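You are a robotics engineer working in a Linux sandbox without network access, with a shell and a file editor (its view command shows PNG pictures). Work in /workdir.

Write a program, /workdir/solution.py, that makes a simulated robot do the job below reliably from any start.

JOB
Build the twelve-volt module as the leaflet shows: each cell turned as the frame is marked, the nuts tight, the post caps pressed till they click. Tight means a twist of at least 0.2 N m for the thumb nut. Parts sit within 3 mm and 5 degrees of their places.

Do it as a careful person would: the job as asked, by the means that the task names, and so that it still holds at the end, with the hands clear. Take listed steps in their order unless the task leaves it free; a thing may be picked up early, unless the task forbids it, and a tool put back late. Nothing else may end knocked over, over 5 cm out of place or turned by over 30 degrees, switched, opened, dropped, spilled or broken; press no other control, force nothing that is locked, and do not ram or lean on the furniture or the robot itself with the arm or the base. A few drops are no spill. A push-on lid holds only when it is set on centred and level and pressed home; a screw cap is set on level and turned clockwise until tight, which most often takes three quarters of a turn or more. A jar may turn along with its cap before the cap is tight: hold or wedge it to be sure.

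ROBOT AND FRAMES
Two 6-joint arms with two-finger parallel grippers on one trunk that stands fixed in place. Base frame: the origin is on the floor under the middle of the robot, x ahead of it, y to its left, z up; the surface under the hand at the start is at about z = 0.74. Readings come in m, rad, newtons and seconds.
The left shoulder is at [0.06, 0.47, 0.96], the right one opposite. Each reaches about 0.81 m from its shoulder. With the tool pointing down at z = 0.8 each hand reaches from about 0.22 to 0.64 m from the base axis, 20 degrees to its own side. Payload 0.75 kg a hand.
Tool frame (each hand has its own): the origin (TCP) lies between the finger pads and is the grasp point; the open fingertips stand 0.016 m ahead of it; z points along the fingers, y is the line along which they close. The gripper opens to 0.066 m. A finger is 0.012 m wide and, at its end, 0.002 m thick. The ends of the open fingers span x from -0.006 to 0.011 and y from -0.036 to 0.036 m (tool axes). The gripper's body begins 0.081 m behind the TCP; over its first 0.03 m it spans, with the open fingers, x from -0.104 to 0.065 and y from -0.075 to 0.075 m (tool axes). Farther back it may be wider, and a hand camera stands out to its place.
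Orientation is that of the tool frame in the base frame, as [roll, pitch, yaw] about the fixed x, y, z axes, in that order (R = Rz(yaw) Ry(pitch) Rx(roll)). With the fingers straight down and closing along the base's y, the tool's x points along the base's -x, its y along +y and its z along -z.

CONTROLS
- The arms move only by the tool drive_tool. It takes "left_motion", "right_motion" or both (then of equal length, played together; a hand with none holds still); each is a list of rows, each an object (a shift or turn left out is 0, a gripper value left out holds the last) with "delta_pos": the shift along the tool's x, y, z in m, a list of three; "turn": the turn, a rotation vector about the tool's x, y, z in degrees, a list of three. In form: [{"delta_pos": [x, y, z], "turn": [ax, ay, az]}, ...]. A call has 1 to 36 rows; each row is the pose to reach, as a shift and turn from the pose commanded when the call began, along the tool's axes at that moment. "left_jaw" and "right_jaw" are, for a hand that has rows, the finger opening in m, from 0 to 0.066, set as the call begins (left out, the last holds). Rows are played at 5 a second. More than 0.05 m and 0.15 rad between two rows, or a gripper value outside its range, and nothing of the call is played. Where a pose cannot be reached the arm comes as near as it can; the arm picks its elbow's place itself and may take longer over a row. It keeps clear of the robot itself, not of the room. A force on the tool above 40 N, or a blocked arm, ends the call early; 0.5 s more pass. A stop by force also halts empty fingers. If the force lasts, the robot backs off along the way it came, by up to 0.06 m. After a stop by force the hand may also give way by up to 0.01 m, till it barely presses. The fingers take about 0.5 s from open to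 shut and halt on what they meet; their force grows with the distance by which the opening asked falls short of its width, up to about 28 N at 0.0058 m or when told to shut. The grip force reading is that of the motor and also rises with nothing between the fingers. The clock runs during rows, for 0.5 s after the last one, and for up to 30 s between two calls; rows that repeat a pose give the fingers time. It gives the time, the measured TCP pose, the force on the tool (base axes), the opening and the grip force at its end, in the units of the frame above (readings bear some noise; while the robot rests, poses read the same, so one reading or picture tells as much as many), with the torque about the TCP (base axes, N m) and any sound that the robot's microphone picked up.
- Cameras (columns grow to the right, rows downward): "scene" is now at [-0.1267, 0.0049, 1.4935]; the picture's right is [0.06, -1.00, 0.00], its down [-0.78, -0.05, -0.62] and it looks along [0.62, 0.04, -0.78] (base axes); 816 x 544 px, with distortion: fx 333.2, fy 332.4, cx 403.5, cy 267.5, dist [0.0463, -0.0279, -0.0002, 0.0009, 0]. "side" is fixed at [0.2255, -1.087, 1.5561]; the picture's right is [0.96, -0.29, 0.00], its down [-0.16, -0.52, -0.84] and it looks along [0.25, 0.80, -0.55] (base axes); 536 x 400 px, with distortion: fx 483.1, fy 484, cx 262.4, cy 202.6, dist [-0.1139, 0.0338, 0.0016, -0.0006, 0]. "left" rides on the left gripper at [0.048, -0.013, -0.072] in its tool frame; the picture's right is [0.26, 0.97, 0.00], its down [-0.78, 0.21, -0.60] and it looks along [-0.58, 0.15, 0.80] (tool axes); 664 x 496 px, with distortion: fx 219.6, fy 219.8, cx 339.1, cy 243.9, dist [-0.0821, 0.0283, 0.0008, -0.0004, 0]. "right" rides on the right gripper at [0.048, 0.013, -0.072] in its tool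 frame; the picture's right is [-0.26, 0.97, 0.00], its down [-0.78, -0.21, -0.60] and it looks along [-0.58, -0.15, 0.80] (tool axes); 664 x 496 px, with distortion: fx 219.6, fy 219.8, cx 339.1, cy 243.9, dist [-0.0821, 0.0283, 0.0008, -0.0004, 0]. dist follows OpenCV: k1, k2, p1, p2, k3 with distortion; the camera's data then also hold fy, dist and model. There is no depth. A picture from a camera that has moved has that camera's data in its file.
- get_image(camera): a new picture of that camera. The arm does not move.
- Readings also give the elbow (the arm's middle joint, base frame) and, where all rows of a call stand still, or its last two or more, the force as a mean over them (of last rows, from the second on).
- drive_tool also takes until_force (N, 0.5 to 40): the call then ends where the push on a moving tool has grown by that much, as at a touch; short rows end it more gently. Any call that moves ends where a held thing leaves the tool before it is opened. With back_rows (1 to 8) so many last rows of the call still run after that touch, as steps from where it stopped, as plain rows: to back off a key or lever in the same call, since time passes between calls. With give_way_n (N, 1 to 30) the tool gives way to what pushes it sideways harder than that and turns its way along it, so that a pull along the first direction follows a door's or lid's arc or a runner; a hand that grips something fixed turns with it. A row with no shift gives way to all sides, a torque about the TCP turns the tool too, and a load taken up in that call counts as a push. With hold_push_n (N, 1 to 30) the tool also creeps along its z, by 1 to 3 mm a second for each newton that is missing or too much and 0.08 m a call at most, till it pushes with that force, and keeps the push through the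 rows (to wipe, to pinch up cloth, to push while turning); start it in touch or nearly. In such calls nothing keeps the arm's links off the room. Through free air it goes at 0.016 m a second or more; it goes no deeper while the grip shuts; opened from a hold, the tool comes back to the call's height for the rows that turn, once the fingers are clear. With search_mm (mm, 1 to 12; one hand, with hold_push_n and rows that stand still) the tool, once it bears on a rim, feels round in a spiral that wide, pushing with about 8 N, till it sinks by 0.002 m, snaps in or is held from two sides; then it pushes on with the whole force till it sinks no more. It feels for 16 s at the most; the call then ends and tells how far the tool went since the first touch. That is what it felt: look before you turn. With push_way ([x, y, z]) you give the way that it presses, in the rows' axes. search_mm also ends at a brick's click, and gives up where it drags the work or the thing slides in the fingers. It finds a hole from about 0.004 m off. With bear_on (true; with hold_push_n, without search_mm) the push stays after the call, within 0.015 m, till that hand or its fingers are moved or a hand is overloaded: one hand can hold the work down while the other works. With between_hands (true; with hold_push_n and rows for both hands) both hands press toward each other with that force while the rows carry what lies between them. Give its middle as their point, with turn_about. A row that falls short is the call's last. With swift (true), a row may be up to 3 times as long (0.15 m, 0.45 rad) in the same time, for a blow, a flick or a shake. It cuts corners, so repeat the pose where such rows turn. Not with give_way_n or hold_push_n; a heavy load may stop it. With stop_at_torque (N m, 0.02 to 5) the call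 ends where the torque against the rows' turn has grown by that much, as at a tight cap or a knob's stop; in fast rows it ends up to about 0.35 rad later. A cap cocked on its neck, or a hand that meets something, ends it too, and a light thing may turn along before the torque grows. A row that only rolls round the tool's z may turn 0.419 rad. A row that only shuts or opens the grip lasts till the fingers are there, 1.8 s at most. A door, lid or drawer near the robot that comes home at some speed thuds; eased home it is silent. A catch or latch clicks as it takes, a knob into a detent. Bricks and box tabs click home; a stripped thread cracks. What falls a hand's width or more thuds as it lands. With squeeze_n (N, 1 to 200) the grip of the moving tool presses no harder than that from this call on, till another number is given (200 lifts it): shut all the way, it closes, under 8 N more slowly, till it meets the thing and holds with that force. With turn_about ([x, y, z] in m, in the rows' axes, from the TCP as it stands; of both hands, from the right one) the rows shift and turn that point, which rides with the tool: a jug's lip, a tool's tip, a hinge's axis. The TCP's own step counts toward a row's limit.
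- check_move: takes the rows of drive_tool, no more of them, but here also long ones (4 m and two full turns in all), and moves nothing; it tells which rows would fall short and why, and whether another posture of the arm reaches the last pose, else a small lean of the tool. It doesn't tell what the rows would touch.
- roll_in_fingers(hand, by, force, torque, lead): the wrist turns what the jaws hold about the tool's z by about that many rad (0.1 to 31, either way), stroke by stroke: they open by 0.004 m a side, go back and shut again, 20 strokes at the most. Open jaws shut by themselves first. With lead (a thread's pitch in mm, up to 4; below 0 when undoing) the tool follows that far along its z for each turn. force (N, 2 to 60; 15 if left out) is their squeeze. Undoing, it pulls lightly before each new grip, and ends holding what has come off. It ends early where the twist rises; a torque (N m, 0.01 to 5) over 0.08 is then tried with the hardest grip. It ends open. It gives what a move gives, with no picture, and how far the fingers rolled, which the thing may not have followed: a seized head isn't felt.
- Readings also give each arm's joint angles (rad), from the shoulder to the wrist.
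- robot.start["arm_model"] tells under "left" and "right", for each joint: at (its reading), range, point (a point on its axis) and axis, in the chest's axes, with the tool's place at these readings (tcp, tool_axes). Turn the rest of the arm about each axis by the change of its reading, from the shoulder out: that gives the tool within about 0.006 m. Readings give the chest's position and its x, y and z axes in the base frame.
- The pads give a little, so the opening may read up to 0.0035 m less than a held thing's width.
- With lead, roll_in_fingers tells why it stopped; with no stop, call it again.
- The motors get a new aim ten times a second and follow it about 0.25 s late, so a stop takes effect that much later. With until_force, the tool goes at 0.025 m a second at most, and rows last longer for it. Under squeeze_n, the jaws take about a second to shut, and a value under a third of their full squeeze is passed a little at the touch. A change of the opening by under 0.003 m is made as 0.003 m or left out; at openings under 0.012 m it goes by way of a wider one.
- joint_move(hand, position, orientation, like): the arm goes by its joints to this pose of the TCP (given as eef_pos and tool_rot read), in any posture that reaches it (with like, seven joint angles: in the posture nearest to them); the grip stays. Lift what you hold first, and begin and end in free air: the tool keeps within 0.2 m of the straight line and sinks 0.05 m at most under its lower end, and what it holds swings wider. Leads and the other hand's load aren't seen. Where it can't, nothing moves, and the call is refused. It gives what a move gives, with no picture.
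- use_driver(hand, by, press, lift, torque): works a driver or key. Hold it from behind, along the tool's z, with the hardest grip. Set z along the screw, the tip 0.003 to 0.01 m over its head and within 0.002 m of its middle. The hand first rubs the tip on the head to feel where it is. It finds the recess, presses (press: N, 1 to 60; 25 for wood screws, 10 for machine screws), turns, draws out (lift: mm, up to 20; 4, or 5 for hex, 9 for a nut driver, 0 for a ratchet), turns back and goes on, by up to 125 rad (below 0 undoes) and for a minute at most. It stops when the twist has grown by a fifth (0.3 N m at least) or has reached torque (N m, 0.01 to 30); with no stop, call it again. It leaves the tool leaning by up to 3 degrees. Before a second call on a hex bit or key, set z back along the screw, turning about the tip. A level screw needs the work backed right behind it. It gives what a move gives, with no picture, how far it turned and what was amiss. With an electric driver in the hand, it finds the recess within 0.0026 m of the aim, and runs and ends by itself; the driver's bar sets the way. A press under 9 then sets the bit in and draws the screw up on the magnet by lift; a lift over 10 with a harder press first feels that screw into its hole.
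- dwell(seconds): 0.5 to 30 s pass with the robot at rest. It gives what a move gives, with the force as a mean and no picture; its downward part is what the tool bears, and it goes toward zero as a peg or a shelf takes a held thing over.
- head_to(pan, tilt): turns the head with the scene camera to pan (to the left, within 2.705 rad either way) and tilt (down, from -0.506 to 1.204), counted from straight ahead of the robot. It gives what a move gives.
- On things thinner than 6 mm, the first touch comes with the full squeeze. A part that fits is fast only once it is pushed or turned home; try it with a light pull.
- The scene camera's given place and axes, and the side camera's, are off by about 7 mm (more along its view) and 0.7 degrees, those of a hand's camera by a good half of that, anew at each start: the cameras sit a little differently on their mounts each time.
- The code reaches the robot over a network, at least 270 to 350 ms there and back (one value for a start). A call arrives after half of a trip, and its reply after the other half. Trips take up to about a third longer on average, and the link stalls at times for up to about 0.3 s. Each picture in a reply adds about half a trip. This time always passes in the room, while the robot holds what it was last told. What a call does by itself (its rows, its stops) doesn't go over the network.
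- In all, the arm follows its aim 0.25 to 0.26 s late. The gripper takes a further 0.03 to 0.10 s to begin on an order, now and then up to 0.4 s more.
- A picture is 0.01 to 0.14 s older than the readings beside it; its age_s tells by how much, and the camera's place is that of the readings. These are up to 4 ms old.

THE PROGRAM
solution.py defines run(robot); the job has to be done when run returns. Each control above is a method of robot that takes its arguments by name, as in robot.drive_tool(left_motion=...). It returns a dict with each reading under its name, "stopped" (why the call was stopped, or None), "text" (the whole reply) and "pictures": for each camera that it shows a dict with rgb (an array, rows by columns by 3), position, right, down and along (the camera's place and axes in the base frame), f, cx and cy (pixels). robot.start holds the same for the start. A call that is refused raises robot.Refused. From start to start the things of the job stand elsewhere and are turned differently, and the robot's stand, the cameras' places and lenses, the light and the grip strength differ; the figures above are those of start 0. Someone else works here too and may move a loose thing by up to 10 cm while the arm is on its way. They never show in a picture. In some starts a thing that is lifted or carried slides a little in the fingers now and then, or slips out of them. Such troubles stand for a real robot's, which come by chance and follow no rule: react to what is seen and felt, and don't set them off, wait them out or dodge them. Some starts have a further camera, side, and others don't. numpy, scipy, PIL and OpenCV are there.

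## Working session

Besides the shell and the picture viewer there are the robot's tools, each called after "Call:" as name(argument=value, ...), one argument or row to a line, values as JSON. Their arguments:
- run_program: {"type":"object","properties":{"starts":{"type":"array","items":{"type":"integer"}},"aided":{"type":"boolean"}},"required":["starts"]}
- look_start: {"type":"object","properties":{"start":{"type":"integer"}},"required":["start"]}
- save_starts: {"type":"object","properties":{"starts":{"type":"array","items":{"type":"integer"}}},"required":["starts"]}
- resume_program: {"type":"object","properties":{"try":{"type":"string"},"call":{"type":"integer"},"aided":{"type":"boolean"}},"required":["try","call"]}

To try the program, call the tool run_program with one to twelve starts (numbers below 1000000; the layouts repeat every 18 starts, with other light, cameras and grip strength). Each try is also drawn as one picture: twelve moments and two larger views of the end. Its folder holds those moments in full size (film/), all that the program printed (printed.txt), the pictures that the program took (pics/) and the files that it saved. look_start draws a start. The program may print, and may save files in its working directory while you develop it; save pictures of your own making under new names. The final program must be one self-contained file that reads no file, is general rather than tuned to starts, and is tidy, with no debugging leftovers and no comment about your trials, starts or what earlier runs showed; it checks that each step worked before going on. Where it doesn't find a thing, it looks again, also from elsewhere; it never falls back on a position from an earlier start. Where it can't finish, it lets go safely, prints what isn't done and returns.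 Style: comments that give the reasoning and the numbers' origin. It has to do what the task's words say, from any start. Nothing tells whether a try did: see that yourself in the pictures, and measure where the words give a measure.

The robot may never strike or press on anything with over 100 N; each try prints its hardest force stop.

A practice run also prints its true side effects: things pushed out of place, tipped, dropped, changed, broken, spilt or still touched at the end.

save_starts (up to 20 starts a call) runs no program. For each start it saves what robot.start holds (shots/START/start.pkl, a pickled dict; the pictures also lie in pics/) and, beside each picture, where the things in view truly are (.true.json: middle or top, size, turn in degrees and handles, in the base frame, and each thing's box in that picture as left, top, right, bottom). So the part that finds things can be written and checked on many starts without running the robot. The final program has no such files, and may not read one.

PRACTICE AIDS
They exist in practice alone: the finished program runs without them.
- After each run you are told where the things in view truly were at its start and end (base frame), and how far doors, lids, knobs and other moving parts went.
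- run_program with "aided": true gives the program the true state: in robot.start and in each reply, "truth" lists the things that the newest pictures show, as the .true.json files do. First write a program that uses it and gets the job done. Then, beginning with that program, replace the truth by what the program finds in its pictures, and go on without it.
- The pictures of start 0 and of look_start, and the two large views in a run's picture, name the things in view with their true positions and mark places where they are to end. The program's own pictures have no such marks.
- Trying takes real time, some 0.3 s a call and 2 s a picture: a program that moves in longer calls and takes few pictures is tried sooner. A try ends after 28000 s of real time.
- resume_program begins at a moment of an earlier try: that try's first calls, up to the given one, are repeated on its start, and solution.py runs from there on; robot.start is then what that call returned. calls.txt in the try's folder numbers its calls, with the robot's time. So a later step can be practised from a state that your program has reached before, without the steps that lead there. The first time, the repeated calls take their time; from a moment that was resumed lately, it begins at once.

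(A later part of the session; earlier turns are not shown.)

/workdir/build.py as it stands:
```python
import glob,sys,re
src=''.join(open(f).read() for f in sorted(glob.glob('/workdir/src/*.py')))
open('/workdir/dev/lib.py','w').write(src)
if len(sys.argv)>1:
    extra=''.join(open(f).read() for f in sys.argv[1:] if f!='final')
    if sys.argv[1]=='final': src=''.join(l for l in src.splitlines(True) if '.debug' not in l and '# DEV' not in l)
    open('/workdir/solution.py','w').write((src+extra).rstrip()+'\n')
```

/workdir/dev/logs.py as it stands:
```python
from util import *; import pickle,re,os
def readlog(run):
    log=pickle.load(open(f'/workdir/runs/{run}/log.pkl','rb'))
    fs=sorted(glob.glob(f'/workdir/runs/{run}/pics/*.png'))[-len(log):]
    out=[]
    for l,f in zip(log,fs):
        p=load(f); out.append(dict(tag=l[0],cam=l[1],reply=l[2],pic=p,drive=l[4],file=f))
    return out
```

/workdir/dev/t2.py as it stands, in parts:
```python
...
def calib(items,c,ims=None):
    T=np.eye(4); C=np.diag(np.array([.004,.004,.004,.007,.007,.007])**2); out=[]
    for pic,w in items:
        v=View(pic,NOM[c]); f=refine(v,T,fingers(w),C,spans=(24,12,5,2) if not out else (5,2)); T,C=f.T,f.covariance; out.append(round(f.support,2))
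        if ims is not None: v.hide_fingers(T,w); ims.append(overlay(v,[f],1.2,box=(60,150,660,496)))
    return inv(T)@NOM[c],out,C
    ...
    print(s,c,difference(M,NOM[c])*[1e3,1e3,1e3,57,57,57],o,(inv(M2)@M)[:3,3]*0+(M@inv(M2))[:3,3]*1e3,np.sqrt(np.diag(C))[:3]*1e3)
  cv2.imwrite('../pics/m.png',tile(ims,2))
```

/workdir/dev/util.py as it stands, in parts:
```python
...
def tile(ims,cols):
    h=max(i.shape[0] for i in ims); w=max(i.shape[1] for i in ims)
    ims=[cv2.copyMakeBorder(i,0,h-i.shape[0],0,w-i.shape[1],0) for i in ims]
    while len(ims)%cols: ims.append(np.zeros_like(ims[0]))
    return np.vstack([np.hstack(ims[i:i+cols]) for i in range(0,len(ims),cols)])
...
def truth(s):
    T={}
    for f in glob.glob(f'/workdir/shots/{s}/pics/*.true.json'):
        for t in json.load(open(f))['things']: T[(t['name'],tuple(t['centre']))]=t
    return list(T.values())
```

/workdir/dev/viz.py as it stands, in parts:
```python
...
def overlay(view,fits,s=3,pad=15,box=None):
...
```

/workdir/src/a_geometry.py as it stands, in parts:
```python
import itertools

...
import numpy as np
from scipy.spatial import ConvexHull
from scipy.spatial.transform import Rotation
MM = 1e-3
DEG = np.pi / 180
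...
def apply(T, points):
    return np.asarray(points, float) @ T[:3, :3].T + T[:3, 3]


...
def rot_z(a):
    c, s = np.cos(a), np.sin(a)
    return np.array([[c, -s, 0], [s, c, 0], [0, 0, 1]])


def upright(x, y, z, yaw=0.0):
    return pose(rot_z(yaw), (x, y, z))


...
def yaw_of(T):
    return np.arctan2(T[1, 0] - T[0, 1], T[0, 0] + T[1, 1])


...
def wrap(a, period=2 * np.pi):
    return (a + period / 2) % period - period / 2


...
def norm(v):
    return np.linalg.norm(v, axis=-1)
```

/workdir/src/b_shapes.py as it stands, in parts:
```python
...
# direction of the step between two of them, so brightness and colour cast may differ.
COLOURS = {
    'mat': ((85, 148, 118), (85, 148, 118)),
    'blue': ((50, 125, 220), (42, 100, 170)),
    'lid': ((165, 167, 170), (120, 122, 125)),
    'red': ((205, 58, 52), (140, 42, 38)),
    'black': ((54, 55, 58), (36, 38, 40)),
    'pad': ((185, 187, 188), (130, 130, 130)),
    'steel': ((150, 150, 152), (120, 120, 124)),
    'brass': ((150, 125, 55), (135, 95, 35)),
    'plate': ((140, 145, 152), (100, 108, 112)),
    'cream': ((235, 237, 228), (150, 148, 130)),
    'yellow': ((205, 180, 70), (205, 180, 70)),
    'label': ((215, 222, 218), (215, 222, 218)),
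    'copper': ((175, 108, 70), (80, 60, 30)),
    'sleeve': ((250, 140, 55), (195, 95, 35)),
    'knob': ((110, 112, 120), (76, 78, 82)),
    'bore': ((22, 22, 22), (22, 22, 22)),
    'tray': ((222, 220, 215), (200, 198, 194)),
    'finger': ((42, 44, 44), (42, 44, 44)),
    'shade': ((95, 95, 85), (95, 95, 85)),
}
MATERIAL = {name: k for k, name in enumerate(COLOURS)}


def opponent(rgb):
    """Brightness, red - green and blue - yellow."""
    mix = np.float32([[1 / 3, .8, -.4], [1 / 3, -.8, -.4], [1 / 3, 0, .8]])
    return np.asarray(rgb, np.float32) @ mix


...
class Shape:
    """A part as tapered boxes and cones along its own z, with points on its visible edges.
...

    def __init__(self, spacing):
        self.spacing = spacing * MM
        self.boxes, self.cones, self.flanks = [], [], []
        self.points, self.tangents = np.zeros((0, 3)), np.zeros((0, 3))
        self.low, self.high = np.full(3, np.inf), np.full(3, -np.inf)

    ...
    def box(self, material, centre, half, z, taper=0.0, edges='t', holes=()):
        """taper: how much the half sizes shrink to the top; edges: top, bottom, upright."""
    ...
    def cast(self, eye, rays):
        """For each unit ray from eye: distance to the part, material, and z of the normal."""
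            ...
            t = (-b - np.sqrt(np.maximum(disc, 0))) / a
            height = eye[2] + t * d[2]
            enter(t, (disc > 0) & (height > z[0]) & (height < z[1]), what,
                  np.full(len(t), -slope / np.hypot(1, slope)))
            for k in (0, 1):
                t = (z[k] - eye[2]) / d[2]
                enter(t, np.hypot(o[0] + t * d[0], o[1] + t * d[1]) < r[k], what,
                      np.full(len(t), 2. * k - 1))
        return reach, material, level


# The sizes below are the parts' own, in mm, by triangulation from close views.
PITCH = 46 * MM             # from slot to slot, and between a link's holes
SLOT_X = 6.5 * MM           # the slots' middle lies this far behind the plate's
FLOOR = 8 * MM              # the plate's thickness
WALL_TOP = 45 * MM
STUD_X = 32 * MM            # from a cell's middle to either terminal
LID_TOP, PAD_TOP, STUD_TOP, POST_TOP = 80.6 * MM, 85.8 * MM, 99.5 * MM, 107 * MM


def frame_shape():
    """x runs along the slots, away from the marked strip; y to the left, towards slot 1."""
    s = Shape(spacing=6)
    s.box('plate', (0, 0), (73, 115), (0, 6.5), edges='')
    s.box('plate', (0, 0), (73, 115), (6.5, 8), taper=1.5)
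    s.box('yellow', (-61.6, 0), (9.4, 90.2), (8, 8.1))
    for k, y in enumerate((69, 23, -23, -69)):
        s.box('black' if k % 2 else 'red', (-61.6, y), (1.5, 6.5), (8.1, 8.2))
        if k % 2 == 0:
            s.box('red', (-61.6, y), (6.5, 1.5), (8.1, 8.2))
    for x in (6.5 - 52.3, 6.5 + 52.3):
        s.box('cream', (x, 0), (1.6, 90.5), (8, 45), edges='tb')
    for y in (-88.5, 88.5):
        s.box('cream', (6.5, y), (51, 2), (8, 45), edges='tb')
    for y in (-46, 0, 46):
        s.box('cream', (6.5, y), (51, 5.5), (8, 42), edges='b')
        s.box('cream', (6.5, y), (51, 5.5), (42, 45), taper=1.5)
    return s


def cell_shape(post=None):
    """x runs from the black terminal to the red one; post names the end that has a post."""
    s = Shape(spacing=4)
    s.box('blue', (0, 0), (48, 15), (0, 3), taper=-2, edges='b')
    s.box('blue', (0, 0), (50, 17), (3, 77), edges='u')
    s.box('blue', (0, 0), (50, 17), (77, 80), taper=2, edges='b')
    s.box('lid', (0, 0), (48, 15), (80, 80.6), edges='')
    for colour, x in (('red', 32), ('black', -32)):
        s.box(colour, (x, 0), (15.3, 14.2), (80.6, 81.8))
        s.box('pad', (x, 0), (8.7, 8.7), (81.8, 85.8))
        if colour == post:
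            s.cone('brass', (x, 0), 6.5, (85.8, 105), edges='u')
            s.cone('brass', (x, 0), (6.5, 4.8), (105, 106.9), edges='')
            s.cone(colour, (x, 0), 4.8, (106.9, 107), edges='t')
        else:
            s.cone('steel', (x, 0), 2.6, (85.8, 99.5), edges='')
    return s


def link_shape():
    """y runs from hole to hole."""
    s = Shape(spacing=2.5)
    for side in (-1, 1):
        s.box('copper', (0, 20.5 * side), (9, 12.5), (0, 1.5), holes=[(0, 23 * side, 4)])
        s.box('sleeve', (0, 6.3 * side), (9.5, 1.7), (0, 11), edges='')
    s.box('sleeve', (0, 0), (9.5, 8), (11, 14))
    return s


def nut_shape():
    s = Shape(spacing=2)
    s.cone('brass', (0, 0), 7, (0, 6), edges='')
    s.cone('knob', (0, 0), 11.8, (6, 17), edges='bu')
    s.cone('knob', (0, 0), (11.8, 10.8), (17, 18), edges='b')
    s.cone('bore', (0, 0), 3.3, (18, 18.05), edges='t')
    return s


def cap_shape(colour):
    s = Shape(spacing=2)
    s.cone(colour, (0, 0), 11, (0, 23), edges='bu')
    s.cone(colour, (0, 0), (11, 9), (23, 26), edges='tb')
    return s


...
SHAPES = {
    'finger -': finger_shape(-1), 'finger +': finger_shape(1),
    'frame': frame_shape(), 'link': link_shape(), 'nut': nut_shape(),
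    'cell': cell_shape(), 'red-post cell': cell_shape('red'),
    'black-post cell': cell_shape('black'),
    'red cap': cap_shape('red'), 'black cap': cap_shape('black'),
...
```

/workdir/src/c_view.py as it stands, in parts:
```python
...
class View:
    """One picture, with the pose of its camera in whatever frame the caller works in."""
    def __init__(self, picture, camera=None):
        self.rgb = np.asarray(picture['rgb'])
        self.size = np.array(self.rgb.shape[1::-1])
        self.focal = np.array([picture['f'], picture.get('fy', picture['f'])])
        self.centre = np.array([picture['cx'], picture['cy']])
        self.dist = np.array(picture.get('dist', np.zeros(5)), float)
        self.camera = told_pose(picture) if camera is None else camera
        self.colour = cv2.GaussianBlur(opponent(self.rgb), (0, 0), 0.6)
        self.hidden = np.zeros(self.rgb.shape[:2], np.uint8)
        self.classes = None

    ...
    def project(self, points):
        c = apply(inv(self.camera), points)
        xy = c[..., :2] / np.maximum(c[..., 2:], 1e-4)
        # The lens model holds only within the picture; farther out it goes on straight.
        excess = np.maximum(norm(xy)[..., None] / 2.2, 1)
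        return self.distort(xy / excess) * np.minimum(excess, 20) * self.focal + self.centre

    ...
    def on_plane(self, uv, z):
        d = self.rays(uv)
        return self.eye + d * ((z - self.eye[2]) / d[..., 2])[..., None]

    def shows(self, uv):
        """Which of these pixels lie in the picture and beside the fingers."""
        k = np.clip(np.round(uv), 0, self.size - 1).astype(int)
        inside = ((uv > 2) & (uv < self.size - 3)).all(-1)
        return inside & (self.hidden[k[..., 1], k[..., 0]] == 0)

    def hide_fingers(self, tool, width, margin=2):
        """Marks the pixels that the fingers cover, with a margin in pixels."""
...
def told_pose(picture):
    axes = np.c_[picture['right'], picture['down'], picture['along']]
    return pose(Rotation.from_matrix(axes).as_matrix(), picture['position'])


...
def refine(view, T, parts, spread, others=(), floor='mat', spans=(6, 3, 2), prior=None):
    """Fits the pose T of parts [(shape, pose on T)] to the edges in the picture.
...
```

View /workdir/pics/m.png

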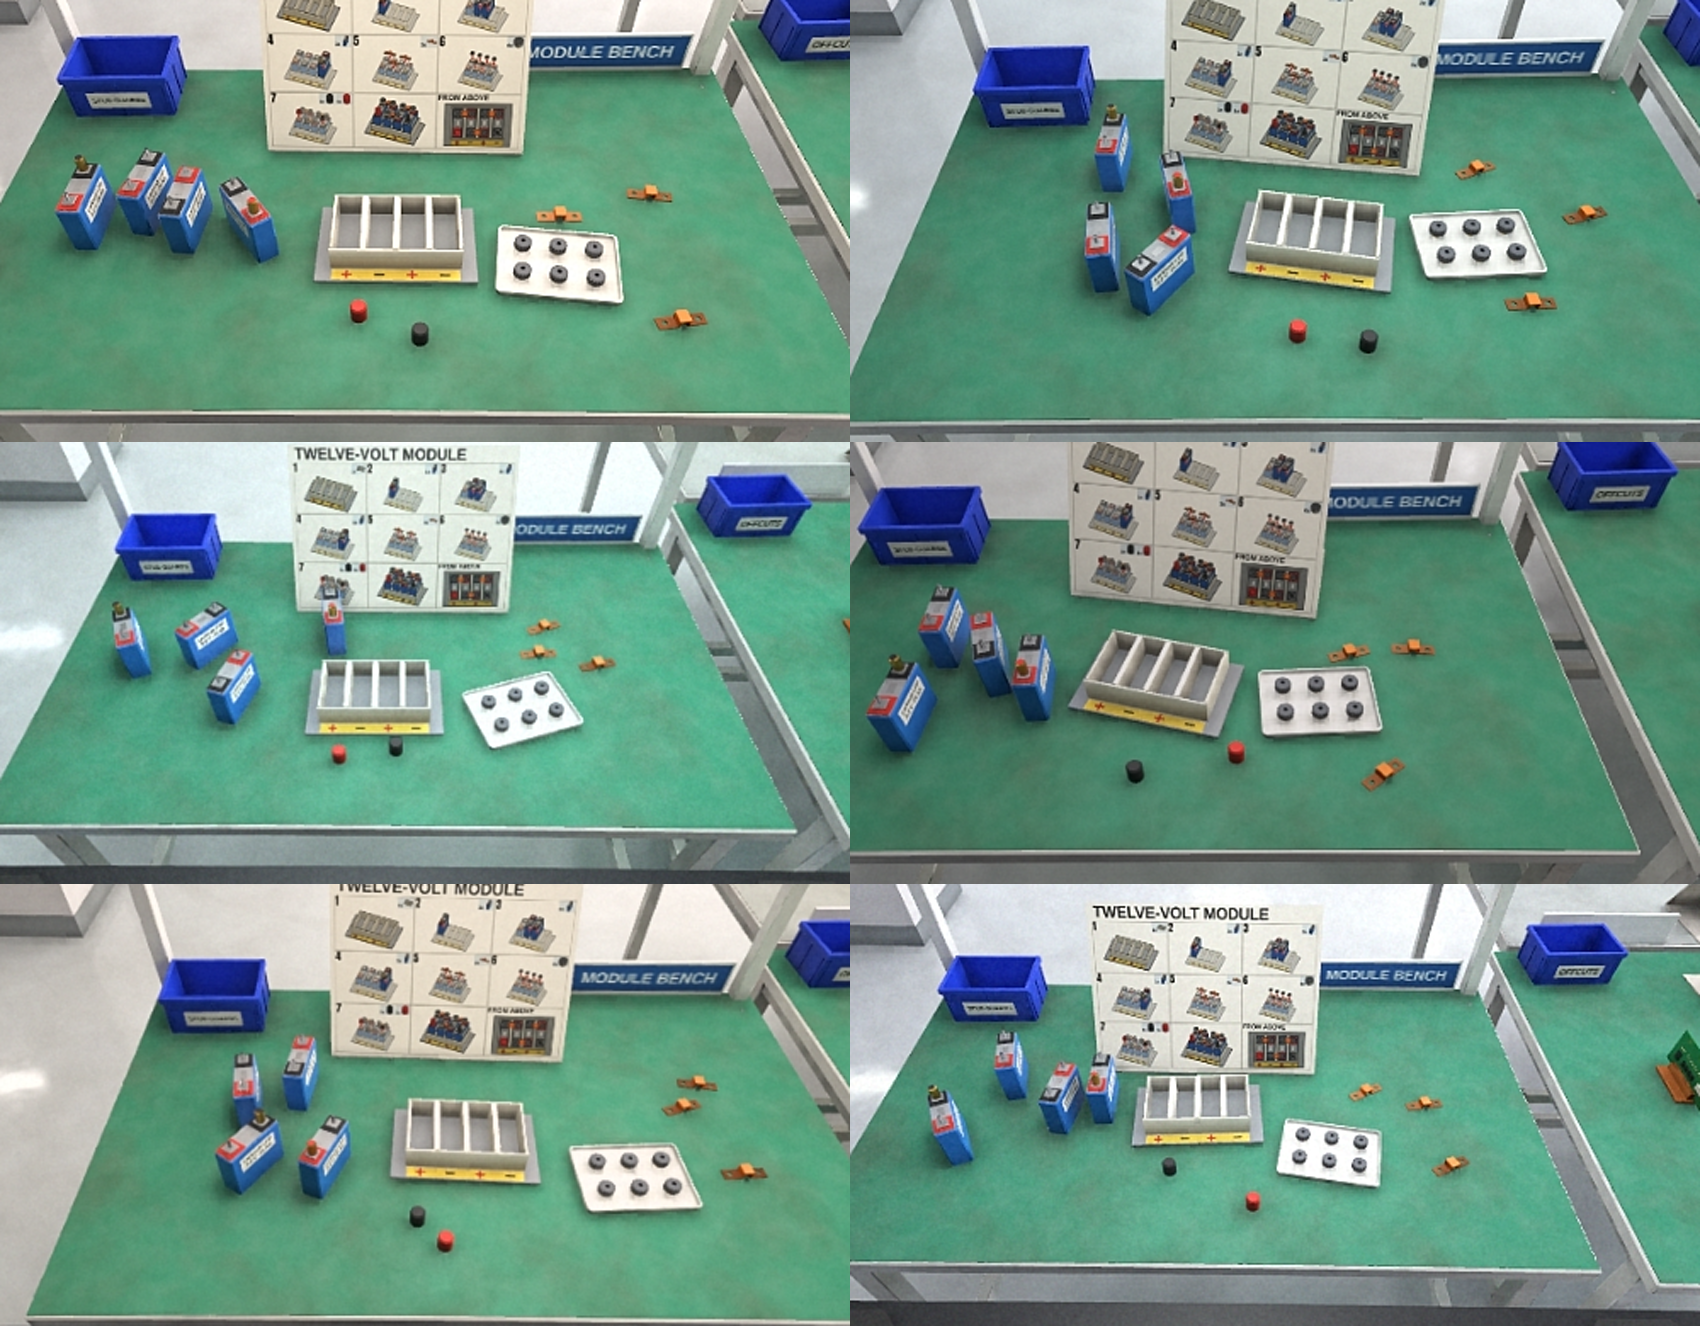

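```bash
cd /workdir && python3 - <<'E'
p='src/b_shapes.py'; s=open(p).read()
s=s.replace('''    def __init__(self, spacing):
        self.spacing = spacing * MM
''','''    def __init__(self, spacing, key=None, period=2 * np.pi):
        """key: a material and a point of it by which the part is spotted; period: of its yaw."""
        self.spacing, self.key, self.period = spacing * MM, key, period
''')
s=s.replace('''        return reach, material, level


# The sizes''','''        return reach, material, level

    @functools.cached_property
    def patches(self):
        """Points spread over each material and round the part: place, normal, area, material."""
        found, step = [], self.spacing / 2
        for axis, side in ((2, 1), (0, 1), (0, -1), (1, 1), (1, -1)):
            normal, middle = side * np.eye(3)[axis], (self.low + self.high) / 2
            ticks = [np.arange(a - 6.5 * MM, b + 7 * MM, step) for a, b in zip(self.low, self.high)]
            ticks[axis] = middle[axis:axis + 1]
            eye = middle + 20 * normal
            grid = np.stack(np.meshgrid(*ticks, indexing='ij'), -1).reshape(-1, 3)
            rays = (grid - eye) / norm(grid - eye)[:, None]
            reach, material, _ = self.cast(eye, rays)
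            hit = np.isfinite(reach)
            points = eye + rays[hit] * reach[hit, None]
            found.append(np.c_[points, np.tile(normal, (len(points), 1)), material[hit]])
            if axis == 2:
                # What surrounds it shows at its foot on the near side, past its top on the far.
                gap, nearest = cKDTree(points[:, :2]).query(grid[:, :2])
                ring = gap > 3.5 * MM
                rim = points[nearest[ring]]
                out = np.c_[(grid[ring, :2] - rim[:, :2]) / gap[ring, None], 0 * gap[ring]]
                for height, facing in ((0, 1), (1, -1)):
                    found.append(np.c_[grid[ring, :2], height * rim[:, 2],
                                       facing * out + [0, 0, .5], np.full(len(out), AROUND)])
        found, groups = np.concatenate(found), []
        for what in np.unique(found[:, 6]):
            all_ = found[found[:, 6] == what]
            some = all_[np.random.default_rng(0).permutation(len(all_))[:36]]
            groups.append((some[:, :3], some[:, 3:6], len(all_) / len(some), int(what)))
        return groups


# The sizes''')
s=s.replace("MATERIAL = {name: k for k, name in enumerate(COLOURS)}\n","MATERIAL = {name: k for k, name in enumerate(COLOURS)}\nAROUND = len(MATERIAL)      # stands for whatever a part may lie on: the mat or the tray\n")
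s=s.replace("s = Shape(spacing=6)","s = Shape(spacing=6, key=('yellow', (-61.6, 0, 8)))")
s=s.replace("s = Shape(spacing=4)","s = Shape(spacing=4, key=('red', (20, 0, 81.8)))")
s=s.replace("s = Shape(spacing=2.5)","s = Shape(spacing=2.5, key=('sleeve', (0, 0, 14)), period=np.pi)")
s=s.replace("""def nut_shape():
    s = Shape(spacing=2)""","""def nut_shape():
    s = Shape(spacing=2, key=('knob', (-7, 0, 18)), period=0)""")
s=s.replace("""def cap_shape(colour):
    s = Shape(spacing=2)""","""def cap_shape(colour):
    s = Shape(spacing=2, key=(colour, (0, 0, 26)), period=0)""")
s=s.replace("""    s.box('lid', (0, 0)""","""    s.box('label', (0, 0), (38, 17.05), (28, 62), edges='')
    s.box('lid', (0, 0)""")
open(p,'w').write(s)
p='src/a_geometry.py'; s=open(p).read()
s=s.replace("import ConvexHull","import ConvexHull, cKDTree").replace("import itertools","import functools\nimport itertools")
open(p,'w').write(s)
E
cat > src/d_search.py <<'E'
# ------------------------------------------------------------------ spotting parts by colour

def tones(rgb):
    """Log brightness and two shares of colour, which shadows leave nearly alone."""
    o = opponent(rgb)
    level = o[..., :1] + 15
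    return np.concatenate([np.log(level), o[..., 1:] / level], -1)


def colour_table():
    """For each material and each colour (5 bits a channel): how well they agree, 0 to 1."""
    seen = tones(np.indices((32, 32, 32)).reshape(3, -1).T * 8 + 4)
    table = []
    for top, side in tones(list(COLOURS.values())):
        shade = np.clip(seen[:, 0], min(top[0], side[0]), max(top[0], side[0]))
        hue = (top[1:] + side[1:]) / 2
        strength = norm(hue)
        off = seen[:, 1:] - hue
        # Blur and glare wash a colour out, so its strength varies more than its hue.
        along = off @ hue / max(strength, 1e-6)
        miss = (((seen[:, 0] - shade) / .25) ** 2 + (along / (.09 + .25 * strength)) ** 2
                + ((off ** 2).sum(1) - along ** 2) / (.09 + .08 * strength) ** 2)
        table.append(np.exp(-.5 * miss))
    table.append(np.maximum(table[MATERIAL['mat']], table[MATERIAL['tray']]))
    return np.float32(table)


AGREEMENT = colour_table()


def colour_codes(view):
    """Each pixel's place in AGREEMENT, after the mat has set brightness and colour cast."""
    if view.codes is None:
        sparse = view.rgb[::5, ::5].reshape(-1, 3)
        _, red, blue = tones(sparse).T
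        mat = sparse[(red < -.2) & (red > -.8) & (np.abs(blue) < .2)]
        gain = COLOURS['mat'][0] / np.median(mat, 0) if len(mat) > 200 else 1
        level = np.minimum(view.rgb * np.float32(gain / 8), 31).astype(np.int32)
        view.codes = level[..., 0] << 10 | level[..., 1] << 5 | level[..., 2]
    return view.codes


def resemblance(view, shape, R, places):
    """For each place: how well the colours there agree with the part, turned by R, 0 to 1."""
    codes = colour_codes(view)
    total, weights = np.zeros(len(places)), np.full(len(places), 1e-9)
    for points, normals, area, what in shape.patches:
        points = places[:, None] + points @ R.T
        sight = view.eye - points
        facing = np.maximum((sight * (normals @ R.T)).sum(-1) / norm(sight), 0)
        uv = view.project(points)
        k = np.clip(np.round(uv), 0, view.size - 1).astype(int)
        # A point that can't be seen counts neither for the part nor much against it.
        agree = np.where(view.shows(uv), AGREEMENT[what, codes[k[..., 1], k[..., 0]]], 0.3)
        seen = facing.sum(1) + 1e-9
        # A geometric mean, so that every material has to be there, the small ones too.
        weight = (area * seen) ** 0.4
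        total += weight * np.log((agree * facing).sum(1) / seen + 0.05)
        weights += weight
    return np.exp(total / weights) - 0.05


def spot(view, shape, near, radius, yaw=0.0, swing=np.pi, count=3):
    """The likeliest (score, pose) of the part, standing as high as near and within radius."""
    material, point = MATERIAL[shape.key[0]], np.array(shape.key[1]) * MM
    v, u = np.nonzero((AGREEMENT[material, colour_codes(view)] > 0.3) & (view.hidden == 0))
    seeds = view.on_plane(np.c_[u, v], near[2] + point[2])
    seeds = seeds[(norm(seeds[:, :2] - near[:2]) < radius + norm(point[:2])) & on_bench(seeds)]
    seeds = seeds[np.unique(np.round(seeds[:, :2] / shape.spacing), axis=0, return_index=True)[1]]
    step = max(6 * DEG, 2 * shape.spacing / (shape.high - shape.low).max())
    reach = int(min(swing, shape.period / 2) / step + 0.5)
    found = []
    for angle in yaw + step * np.arange(-reach, reach + 1):
        R = rot_z(angle)
        places = seeds - R @ point
        places = places[norm(places[:, :2] - near[:2]) < radius]
        found.append(np.c_[resemblance(view, shape, R, places), places, np.full(len(places), angle)])
    found, best = np.concatenate(found), []
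    while len(found) and len(best) < count:
        score, *place = found[found[:, 0].argmax()]
        best.append((score, upright(*place)))
        found = found[norm(found[:, 1:3] - place[:2]) > 0.8 * (shape.high - shape.low)[:2].min()]
    return best


def on_bench(points):
    """Within the stretch of bench that the arms can work on."""
    return (points[..., 0] > 0.2) & (points[..., 0] < 0.9) & (np.abs(points[..., 1]) < 0.75)


E
sed -i 's/self.classes = None/self.codes = None/' src/c_view.py && python3 build.py && cat > dev/t3.py <<'E'
from logs import *; from lib import *; from viz import *; import time
KIND={'module frame':'frame','red-post cell':'red-post cell','two-stud cell':'cell','black-post cell':'black-post cell','sleeved copper link':'link','thumb nut':'nut','red post cap':'red cap','black post cap':'black cap'}
def tpose(t):
    k=KIND[t['name']]; y=t['yaw']+(90 if k in('frame','link') else -90)
    return k,upright(*t['centre'][:2],t['foot_top_z'][0],y*DEG)
if __name__=='__main__':
  for s in (1,2,3,5,8,13):
    v=View(readlog(f'007_start{s}')[0]['pic']); T=[tpose(t) for t in truth(s)]; print('start',s)
    for k,n in (('frame',1),('cell',4),('link',3),('nut',6),('red cap',1),('black cap',1)):
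        t0=time.time(); b=spot(v,SHAPES[k],np.array([.5,0,.74]),1,count=n+2); o=''
        for sc,P in b:
            d,y=min((norm(P[:2,3]-Q[:2,3]),wrap(yaw_of(P)-yaw_of(Q),SHAPES[k].period or 1e-9)) for kk,Q in T if k in kk)
            o+=' %.2f(%d,%d)'%(sc,d*1e3,y/DEG)
        print('  %-9s %.2fs'%(k,time.time()-t0),o)
E
cd dev && python3 t3.py
```

```text
start 1
  frame     0.43s  0.47(16,-4) 0.37(116,-29) 0.32(325,0)
  cell      0.69s  0.40(9,4) 0.39(6,0) 0.33(7,-17) 0.31(33,81) 0.31(3,6) 0.25(26,30)
  link      0.22s  0.63(9,-3) 0.56(11,-3) 0.52(11,0) 0.46(6,-45) 0.45(10,-51)
  nut       1.29s  0.49(9,0) 0.47(6,0) 0.42(10,0) 0.41(10,0) 0.41(6,0) 0.40(11,0) 0.38(343,0) 0.35(449,0)
  red cap   0.01s  0.55(3,0) 0.41(432,0) 0.35(434,0)
  black cap 0.09s  0.65(714,0) 0.62(663,0) 0.61(692,0)
start 2
  frame     0.38s  0.47(3,-8) 0.35(121,-38) 0.34(272,58)
  cell      0.65s  0.42(13,0) 0.33(20,10) 0.29(24,13) 0.29(15,-13) 0.24(37,-155) 0.22(38,-15)
  link      0.18s  0.65(11,-2) 0.61(11,6) 0.56(11,1) 0.43(24,-48) 0.43(11,-48)
  nut       0.90s  0.42(10,0) 0.41(11,0) 0.40(11,0) 0.39(10,0) 0.38(10,0) 0.38(10,0) 0.37(296,0) 0.37(283,0)
  red cap   0.01s  0.52(11,0) 0.32(228,0) 0.31(312,0)
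  black cap 0.06s  0.62(780,0) 0.61(803,0) 0.61(748,0)
start 3
  frame     0.42s  0.47(19,-6) 0.35(115,-42) 0.30(348,-30)
  cell      0.43s  0.44(17,6) 0.40(16,13) 0.26(32,-3) 0.26(20,-119) 0.25(10,2) 0.25(11,-16)
  link      0.10s  0.53(17,-10) 0.53(11,4) 0.48(15,-16) 0.42(5,-58) 0.40(10,1)
  nut       0.74s  0.38(13,0) 0.37(12,0) 0.37(545,0) 0.36(13,0) 0.36(197,0) 0.36(195,0) 0.36(17,0) 0.35(246,0)
  red cap   0.01s  0.49(8,0) 0.32(430,0) 0.25(298,0)
  black cap 0.09s  0.65(685,0) 0.63(655,0) 0.62(631,0)
start 5
  frame     0.36s  0.40(2,2) 0.30(119,-27) 0.28(279,-15)
  cell      0.80s  0.38(10,2) 0.30(12,9) 0.27(11,12) 0.27(7,0) 0.24(49,-141) 0.23(51,63)
  link      0.22s  0.67(9,-2) 0.64(9,-9) 0.57(7,6) 0.47(26,-7) 0.45(8,-51)
  nut       1.18s  0.40(6,0) 0.39(7,0) 0.38(6,0) 0.38(7,0) 0.37(7,0) 0.37(8,0) 0.35(230,0) 0.35(235,0)
  red cap   0.01s  0.53(5,0) 0.36(514,0) 0.28(355,0)
  black cap 0.09s  0.56(522,0) 0.53(482,0) 0.52(503,0)
start 8
  frame     0.37s  0.49(12,-2) 0.33(308,50) 0.33(309,-9)
  cell      0.54s  0.45(10,0) 0.44(12,0) 0.35(10,3) 0.25(18,-14) 0.22(45,-173) 0.21(34,-8)
  link      0.15s  0.59(12,-4) 0.57(10,-1) 0.54(12,-3) 0.42(9,-24) 0.39(31,-46)
  nut       0.54s  0.44(8,0) 0.42(9,0) 0.41(9,0) 0.41(9,0) 0.40(9,0) 0.39(8,0) 0.35(432,0) 0.34(229,0)
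  red cap   0.01s  0.49(12,0) 0.41(272,0) 0.39(386,0)
  black cap 0.07s  0.67(738,0) 0.64(663,0) 0.61(680,0)
start 13
  frame     0.40s  0.46(25,-9) 0.34(106,-33) 0.34(356,-57)
  cell      0.56s  0.33(20,2) 0.32(19,-8) 0.32(21,10) 0.26(17,10) 0.23(54,-62) 0.21(32,-82)
  link      0.13s  0.56(10,-11) 0.56(11,4) 0.53(8,-10) 0.44(13,-56) 0.42(20,-58)
  nut       0.94s  0.37(16,0) 0.37(15,0) 0.36(14,0) 0.36(16,0) 0.36(11,0) 0.35(218,0) 0.35(197,0) 0.35(15,0)
  red cap   0.01s  0.50(13,0) 0.29(482,0) 0.25(427,0)
  black cap 0.11s  0.65(597,0) 0.61(570,0) 0.59(543,0)
```

```bash
cd /workdir/dev && cat > t4.py <<'E'
from t3 import *; from t2 import NOM,calib; import pickle,sys
# fit everything in view near its true place; gather colours
def fit_all(v,things,hand,kinds=None):
    out=[]
    for i,(k,T) in enumerate(things):
        if kinds and k not in kinds: continue
        sh=SHAPES[k]; c=apply(T,(sh.low+sh.high)/2); uv=v.project(c)
        if not v.shows(uv) or (hand and norm(c-v.eye)>(.32 if k=='frame' else .24)): continue
        b=spot(v,sh,T[:3,3],.022,yaw_of(T),8*DEG,1)
        if not b: continue
        f=refine(v,b[0][1],[(sh,np.eye(4))],[.006,.006,.006 if hand else .002,.04 if hand else .005,.04 if hand else .005,.1],spans=(10,6,3,2) if hand else (3,2,2),floor='tray' if k=='nut' else 'mat')
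        f.kind=k; f.coarse=b[0][0]; out.append(f)
    return out
def colours(v,fits,acc):
    for f in fits:
        if f.support<.5: continue
        uv=f.debug[0]; x0,y0=np.maximum(uv.min(0),0).astype(int); x1,y1=np.minimum(uv.max(0),v.size-1).astype(int)
        U=np.stack(np.meshgrid(np.arange(x0,x1),np.arange(y0,y1)),-1); sh=SHAPES[f.kind]
        t,m,z=sh.cast(apply(inv(f.T),v.eye),v.rays(U.reshape(-1,2))@f.T[:3,:3]); lab=np.where(np.isfinite(t),m*2+(z<.5)+1,0).reshape(U.shape[:2]).astype('u1')
        code=colour_codes(v)[y0:y1,x0:x1]; rgb=np.stack([code>>10,code>>5&31,code&31],-1)*8+4
        k=np.ones((3,3),'u1') if v.size[0]==664 else np.ones((1,1),'u1'); ok=(cv2.erode(lab,k)==cv2.dilate(lab,k))&(v.hidden[y0:y1,x0:x1]==0)
        for l in np.unique(lab[ok]):
            if l and (lab[ok]==l).sum()>3: acc.setdefault((list(COLOURS)[(l-1)//2],(l-1)%2),[]).append(np.median(rgb[ok&(lab==l)],0))
def report(acc):
    for k in sorted(acc):
        a=np.array(acc[k]); t=tones(a); print(k,len(a),np.median(a,0).astype(int),COLOURS[k[0]][k[1]],'tones',np.median(t,0).round(2),'sd',(np.diff(np.percentile(t,[16,84],axis=0),axis=0)[0]/2).round(2))
if __name__=='__main__':
  acc={}; ims=[]
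  for s in (1,2,3,5,8,13):
    v=View(readlog(f'007_start{s}')[0]['pic']); F=fit_all(v,[tpose(t) for t in truth(s)],False); colours(v,F,acc)
    print(s,' '.join('%s %.2f/%.2f'%(f.kind[:5],f.support,resemblance(v,SHAPES[f.kind],f.T[:3,:3],f.T[None,:3,3])[0]) for f in F))
  report(acc); acc={}
  for s in (1,2,3,5,8,13):
    L=readlog(f'007_start{s}'); things=[tpose(t) for t in truth(s)]
    for c in ('left','right'):
      J=[l for l in L if l['tag']=='jaw' and l['cam']==c]; M,_,_=calib([(J[k]['pic'],J[k]['drive'][c+'_width']) for k in (0,1,3)],c)
      for l in [l for l in L if l['cam']==c][:9]:
        tool=told_pose(l['pic'])@inv(NOM[c]); v=View(l['pic'],tool@M); v.hide_fingers(tool,l['drive'][c+'_width']); F=fit_all(v,things,True); colours(v,F,acc)
        if s==1 and len(ims)<12 and len(F)>1: ims.append(overlay(v,F,1,box=(0,0,664,400)))
  report(acc); cv2.imwrite('../pics/m.png',tile(ims,3))
E
time python3 t4.py
```

```text
1 frame 0.95/0.48 red-p 0.95/0.30 cell 0.93/0.39 cell 0.93/0.40 black 0.93/0.40 link 0.77/0.56 link 0.71/0.53 link 0.98/0.62 nut 1.00/0.44 nut 1.00/0.41 nut 1.00/0.46 nut 1.00/0.42 nut 1.00/0.50 nut 1.00/0.41 red c 1.00/0.49 black 1.00/0.33
2 frame 0.95/0.48 red-p 0.28/0.21 cell 0.96/0.43 cell 0.93/0.39 black 0.12/0.14 link 0.77/0.54 link 0.92/0.68 link 0.78/0.64 nut 1.00/0.39 nut 1.00/0.40 nut 1.00/0.40 nut 1.00/0.39 nut 0.99/0.39 nut 1.00/0.42 red c 1.00/0.50 black 1.00/0.30
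3 frame 0.95/0.46 red-p 0.88/0.37 cell 0.97/0.44 cell 0.95/0.45 black 0.14/0.14 link 0.70/0.48 link 0.69/0.49 link 0.76/0.54 nut 1.00/0.35 nut 1.00/0.36 nut 1.00/0.36 nut 1.00/0.35 nut 1.00/0.35 nut 1.00/0.37 red c 1.00/0.44 black 0.75/0.31
5 frame 0.84/0.41 red-p 0.95/0.38 cell 0.93/0.28 cell 0.95/0.44 black 0.95/0.40 link 0.78/0.58 link 0.78/0.62 link 0.93/0.68 nut 1.00/0.37 nut 1.00/0.39 nut 0.99/0.40 nut 1.00/0.39 nut 1.00/0.37 nut 1.00/0.36 red c 1.00/0.49 black 1.00/0.34
8 frame 0.96/0.50 red-p 0.96/0.44 cell 0.98/0.44 cell 0.54/0.37 black 0.94/0.40 link 0.69/0.55 link 0.76/0.56 link 0.78/0.58 nut 1.00/0.40 nut 1.00/0.39 nut 1.00/0.45 nut 1.00/0.39 nut 1.00/0.39 nut 1.00/0.44 red c 1.00/0.41 black 1.00/0.39
13 frame 0.90/0.47 red-p 0.92/0.40 cell 0.92/0.31 cell 0.30/0.23 black 0.93/0.43 link 0.72/0.56 link 0.75/0.52 link 0.76/0.58 nut 1.00/0.38 nut 1.00/0.36 nut 1.00/0.36 nut 1.00/0.36 nut 1.00/0.39 nut 1.00/0.34 red c 1.00/0.39 black 1.00/0.34
('black', np.uint8(0)) 32 [60 66 60] (54, 55, 58) tones [ 4.36 -0.    0.03] sd [0.19 0.13 0.3 ]
('black', np.uint8(1)) 19 [68 68 84] (36, 38, 40) tones [ 4.48 -0.06  0.07] sd [0.52 0.08 0.09]
('blue', np.uint8(0)) 20 [108 132 180] (50, 125, 220) tones [ 5.04 -0.09  0.27] sd [0.06 0.04 0.06]
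('blue', np.uint8(1)) 20 [ 36  76 120] (42, 100, 170) tones [ 4.51 -0.35  0.58] sd [0.17 0.06 0.06]
('bore', np.uint8(0)) 22 [60 60 64] (22, 22, 22) tones [4.33 0.   0.02] sd [0.24 0.02 0.04]
('brass', np.uint8(0)) 9 [148 108  76] (150, 125, 55) tones [ 4.83  0.19 -0.26] sd [0.11 0.13 0.07]
('brass', np.uint8(1)) 9 [100  68  36] (135, 95, 35) tones [ 4.42  0.22 -0.42] sd [0.12 0.15 0.05]
('copper', np.uint8(0)) 18 [152 112  76] (175, 108, 70) tones [ 4.85  0.25 -0.35] sd [0.13 0.05 0.03]
('copper', np.uint8(1)) 9 [100 100  68] (80, 60, 30) tones [ 4.62  0.   -0.24] sd [0.11 0.06 0.05]
('cream', np.uint8(0)) 6 [244 232 232] (235, 237, 228) tones [ 5.53  0.04 -0.02] sd [0.03 0.03 0.03]
('cream', np.uint8(1)) 6 [140 132 116] (150, 148, 130) tones [ 4.97  0.04 -0.11] sd [0.01 0.   0.01]
('knob', np.uint8(0)) 36 [132 132 132] (110, 112, 120) tones [4.99 0.04 0.02] sd [0.03 0.02 0.01]
('knob', np.uint8(1)) 36 [68 68 68] (76, 78, 82) tones [ 4.42  0.   -0.01] sd [0.1  0.04 0.02]
('label', np.uint8(1)) 19 [152 156 180] (215, 222, 218) tones [ 5.17 -0.03  0.1 ] sd [0.13 0.05 0.04]
('lid', np.uint8(0)) 20 [180 172 172] (165, 167, 170) tones [ 5.25  0.04 -0.  ] sd [0.05 0.03 0.02]
('lid', np.uint8(1)) 16 [140 124 150] (120, 122, 125) tones [5.06 0.09 0.1 ] sd [0.07 0.11 0.07]
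('pad', np.uint8(0)) 20 [164 148 144] (185, 187, 188) tones [ 5.12  0.1  -0.06] sd [0.06 0.03 0.02]
('pad', np.uint8(1)) 20 [148  92  92] (130, 130, 130) tones [ 4.81  0.34 -0.18] sd [0.08 0.07 0.03]
('plate', np.uint8(0)) 6 [156 148 148] (140, 145, 152) tones [ 5.11  0.02 -0.01] sd [0.03 0.02 0.01]
('plate', np.uint8(1)) 3 [52 76 60] (100, 108, 112) tones [ 4.35 -0.25 -0.04] sd [0.06 0.06 0.  ]
('red', np.uint8(0)) 32 [180  84  76] (205, 58, 52) tones [ 4.85  0.62 -0.35] sd [0.1  0.08 0.17]
('red', np.uint8(1)) 23 [156  84 100] (140, 42, 38) tones [ 4.84  0.46 -0.18] sd [0.46 0.15 0.16]
('sleeve', np.uint8(0)) 18 [236 164 106] (250, 140, 55) tones [ 5.22  0.29 -0.42] sd [0.02 0.07 0.05]
('sleeve', np.uint8(1)) 18 [124  68  32] (195, 95, 35) tones [ 4.48  0.47 -0.58] sd [0.08 0.11 0.08]
('steel', np.uint8(0)) 6 [120 122 124] (150, 150, 152) tones [ 4.92 -0.06 -0.01] sd [0.07 0.06 0.02]
('steel', np.uint8(1)) 20 [136 124 124] (120, 120, 124) tones [ 4.96  0.04 -0.02] sd [0.09 0.05 0.02]
('yellow', np.uint8(0)) 6 [228 192  96] (205, 180, 70) tones [ 5.22  0.15 -0.48] sd [0.02 0.02 0.02]
('black', np.uint8(0)) 46 [68 68 68] (54, 55, 58) tones [ 4.42  0.   -0.  ] sd [0.14 0.04 0.04]
('black', np.uint8(1)) 21 [28 36 36] (36, 38, 40) tones [ 3.88 -0.16  0.  ] sd [0.14 0.06 0.07]
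('blue', np.uint8(0)) 10 [ 80 124 172] (50, 125, 220) tones [ 4.99 -0.23  0.43] sd [0.14 0.05 0.04]
('blue', np.uint8(1)) 10 [ 40  92 156] (42, 100, 170) tones [ 4.72 -0.4   0.56] sd [0.18 0.04 0.06]
('bore', np.uint8(0)) 29 [20 20 20] (22, 22, 22) tones [ 3.56 -0.    0.  ] sd [0.1 0.  0. ]
('brass', np.uint8(0)) 6 [128 108  52] (150, 125, 55) tones [ 4.71  0.14 -0.46] sd [0.13 0.07 0.07]
('brass', np.uint8(1)) 6 [96 68 28] (135, 95, 35) tones [ 4.37  0.36 -0.51] sd [0.09 0.12 0.05]
('copper', np.uint8(0)) 2 [160 100  64] (175, 108, 70) tones [ 4.81  0.39 -0.43] sd [0.01 0.01 0.02]
('cream', np.uint8(0)) 28 [228 228 228] (235, 237, 228) tones [ 5.49  0.   -0.01] sd [0.05 0.02 0.02]
('cream', np.uint8(1)) 28 [132 132 116] (150, 148, 130) tones [ 4.95  0.04 -0.11] sd [0.07 0.02 0.02]
('knob', np.uint8(0)) 30 [116 116 124] (110, 112, 120) tones [4.92 0.   0.05] sd [0.07 0.   0.03]
('knob', np.uint8(1)) 26 [68 68 68] (76, 78, 82) tones [ 4.42  0.   -0.  ] sd [0.13 0.   0.02]
('label', np.uint8(1)) 8 [168 178 184] (215, 222, 218) tones [ 5.25 -0.03  0.05] sd [0.2  0.03 0.05]
('lid', np.uint8(0)) 10 [176 180 180] (165, 167, 170) tones [ 5.27 -0.03 -0.  ] sd [0.04 0.02 0.02]
('pad', np.uint8(0)) 10 [176 172 172] (185, 187, 188) tones [ 5.25 -0.   -0.  ] sd [0.06 0.02 0.02]
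('pad', np.uint8(1)) 6 [92 62 60] (130, 130, 130) tones [ 4.46  0.22 -0.12] sd [0.19 0.28 0.23]
('plate', np.uint8(0)) 28 [156 156 156] (140, 145, 152) tones [ 5.14 -0.    0.  ] sd [0.05 0.02 0.01]
('plate', np.uint8(1)) 14 [44 64 52] (100, 108, 112) tones [ 4.22 -0.25 -0.  ] sd [0.12 0.05 0.02]
('red', np.uint8(0)) 59 [208  76  60] (205, 58, 52) tones [ 4.88  0.79 -0.47] sd [0.13 0.1  0.07]
('red', np.uint8(1)) 26 [82 36 36] (140, 42, 38) tones [ 4.18  0.6  -0.37] sd [0.2  0.1  0.07]
('sleeve', np.uint8(0)) 2 [212 140  84] (250, 140, 55) tones [ 5.08  0.36 -0.46] sd [0.02 0.04 0.02]
('sleeve', np.uint8(1)) 1 [76 36 12] (195, 95, 35) tones [ 4.03  0.57 -0.62] sd [0. 0. 0.]
('steel', np.uint8(0)) 6 [130 140 138] (150, 150, 152) tones [ 5.02 -0.04  0.02] sd [0.1  0.03 0.01]
('steel', np.uint8(1)) 9 [108 112 116] (120, 120, 124) tones [ 4.84 -0.03  0.01] sd [0.04 0.02 0.02]
('yellow', np.uint8(0)) 28 [212 188  76] (205, 180, 70) tones [ 5.17  0.14 -0.57] sd [0.08 0.04 0.04]
real	0m13.602s
user	0m17.469s
sys	0m0.307s
```

```bash
cd /workdir && python3 - <<'E'
import re
p='src/b_shapes.py'; s=open(p).read()
new='''COLOURS = {
    'mat': ((92, 158, 126), (70, 124, 98)),
    'blue': ((60, 125, 200), (36, 80, 135)),
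    'lid': ((178, 177, 177), (130, 130, 132)),
    'red': ((205, 72, 60), (100, 38, 36)),
    'black': ((66, 66, 68), (32, 34, 35)),
    'pad': ((180, 178, 178), (100, 96, 96)),
    'steel': ((135, 137, 138), (110, 112, 116)),
    'brass': ((135, 110, 55), (100, 68, 30)),
    'plate': ((154, 154, 157), (56, 62, 62)),
    'cream': ((232, 230, 226), (134, 132, 117)),
    'yellow': ((216, 188, 80), (180, 156, 66)),
    'label': ((205, 208, 212), (160, 166, 178)),
    'copper': ((175, 112, 70), (100, 68, 36)),
    'sleeve': ((236, 152, 86), (125, 66, 28)),
    'knob': ((120, 121, 126), (68, 68, 70)),
    'bore': ((22, 22, 22), (22, 22, 22)),
    'tray': ((232, 230, 228), (180, 178, 176)),
    'finger': ((42, 44, 44), (42, 44, 44)),
}'''
s=re.sub(r"COLOURS = \{.*?\n\}",new,s,flags=re.S,count=1); open(p,'w').write(s)
p='src/d_search.py'; s=open(p).read()
s=s.replace("gain = COLOURS['mat'][0] / np.median","gain = (85, 148, 118) / np.median")
s=s.replace("""        weights += weight
""","""        weights += weight
        view.debug = getattr(view, 'debug', []) + [(what, ((agree * facing).sum(1) / seen)[:1], weight[:1])]
""")
open(p,'w').write(s)
E
python3 build.py; cd dev; python3 -c "
from t4 import *
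v=View(readlog('007_start3')[0]['pic']); F=fit_all(v,[tpose(t) for t in truth(3)],False)
names=list(COLOURS)+['around']
for f in F:
    v.debug=[]; r=resemblance(v,SHAPES[f.kind],f.T[:3,:3],f.T[None,:3,3]); print(f.kind,r,' '.join('%s %.2f(%.0f)'%(names[w],a[0],b[0]) for w,a,b in v.debug))
im=[AGREEMENT[k,colour_codes(v)][150:340,220:600] for k in (0,1,3,4,13,14,10,18)]
cv2.imwrite('../pics/m.png',cv2.resize((tile(im,2)*255).astype('u1'),None,fx=2,fy=2,interpolation=cv2.INTER_NEAREST))
"
```

```text
frame [0.5284] red 0.09(3) black 0.00(2) plate 0.52(21) cream 0.65(17) yellow 0.73(10) around 0.73(11)
red-post cell [0.4755] blue 0.57(11) lid 0.36(8) red 0.38(7) black 0.55(5) pad 0.51(6) steel 0.58(2) brass 0.47(6) label 0.00(0) around 0.48(9)
cell [0.5335] blue 0.54(17) lid 0.63(8) red 0.30(6) black 0.25(6) pad 0.64(7) steel 0.63(5) label 0.55(10) around 0.74(11)
cell [0.5579] blue 0.63(16) lid 0.60(8) red 0.41(6) black 0.34(6) pad 0.70(7) steel 0.47(4) label 0.54(10) around 0.67(9)
black-post cell [0.4958] blue 0.67(13) lid 0.62(8) red 0.56(6) black 0.37(6) pad 0.43(6) steel 0.55(4) brass 0.19(5) label 0.48(5) around 0.51(9)
link [0.5776] copper 0.53(10) sleeve 0.67(9) around 0.56(14)
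link [0.6018] copper 0.55(10) sleeve 0.63(8) around 0.63(14)
link [0.6101] copper 0.63(10) sleeve 0.67(9) around 0.56(14)
nut [0.3776] brass 0.05(6) knob 0.79(13) bore 0.00(4) around 0.74(14)
nut [0.3953] brass 0.06(6) knob 0.83(12) bore 0.01(4) around 0.74(14)
nut [0.4007] brass 0.07(6) knob 0.74(12) bore 0.00(4) around 0.82(14)
nut [0.3839] brass 0.06(6) knob 0.78(13) bore 0.00(4) around 0.73(14)
nut [0.3887] brass 0.05(6) knob 0.77(13) bore 0.01(4) around 0.77(14)
nut [0.4133] brass 0.07(7) knob 0.82(12) bore 0.00(4) around 0.83(14)
red cap [0.563] red 0.39(14) around 0.83(14)
black cap [0.3247] black 0.19(14) around 0.55(14)
```

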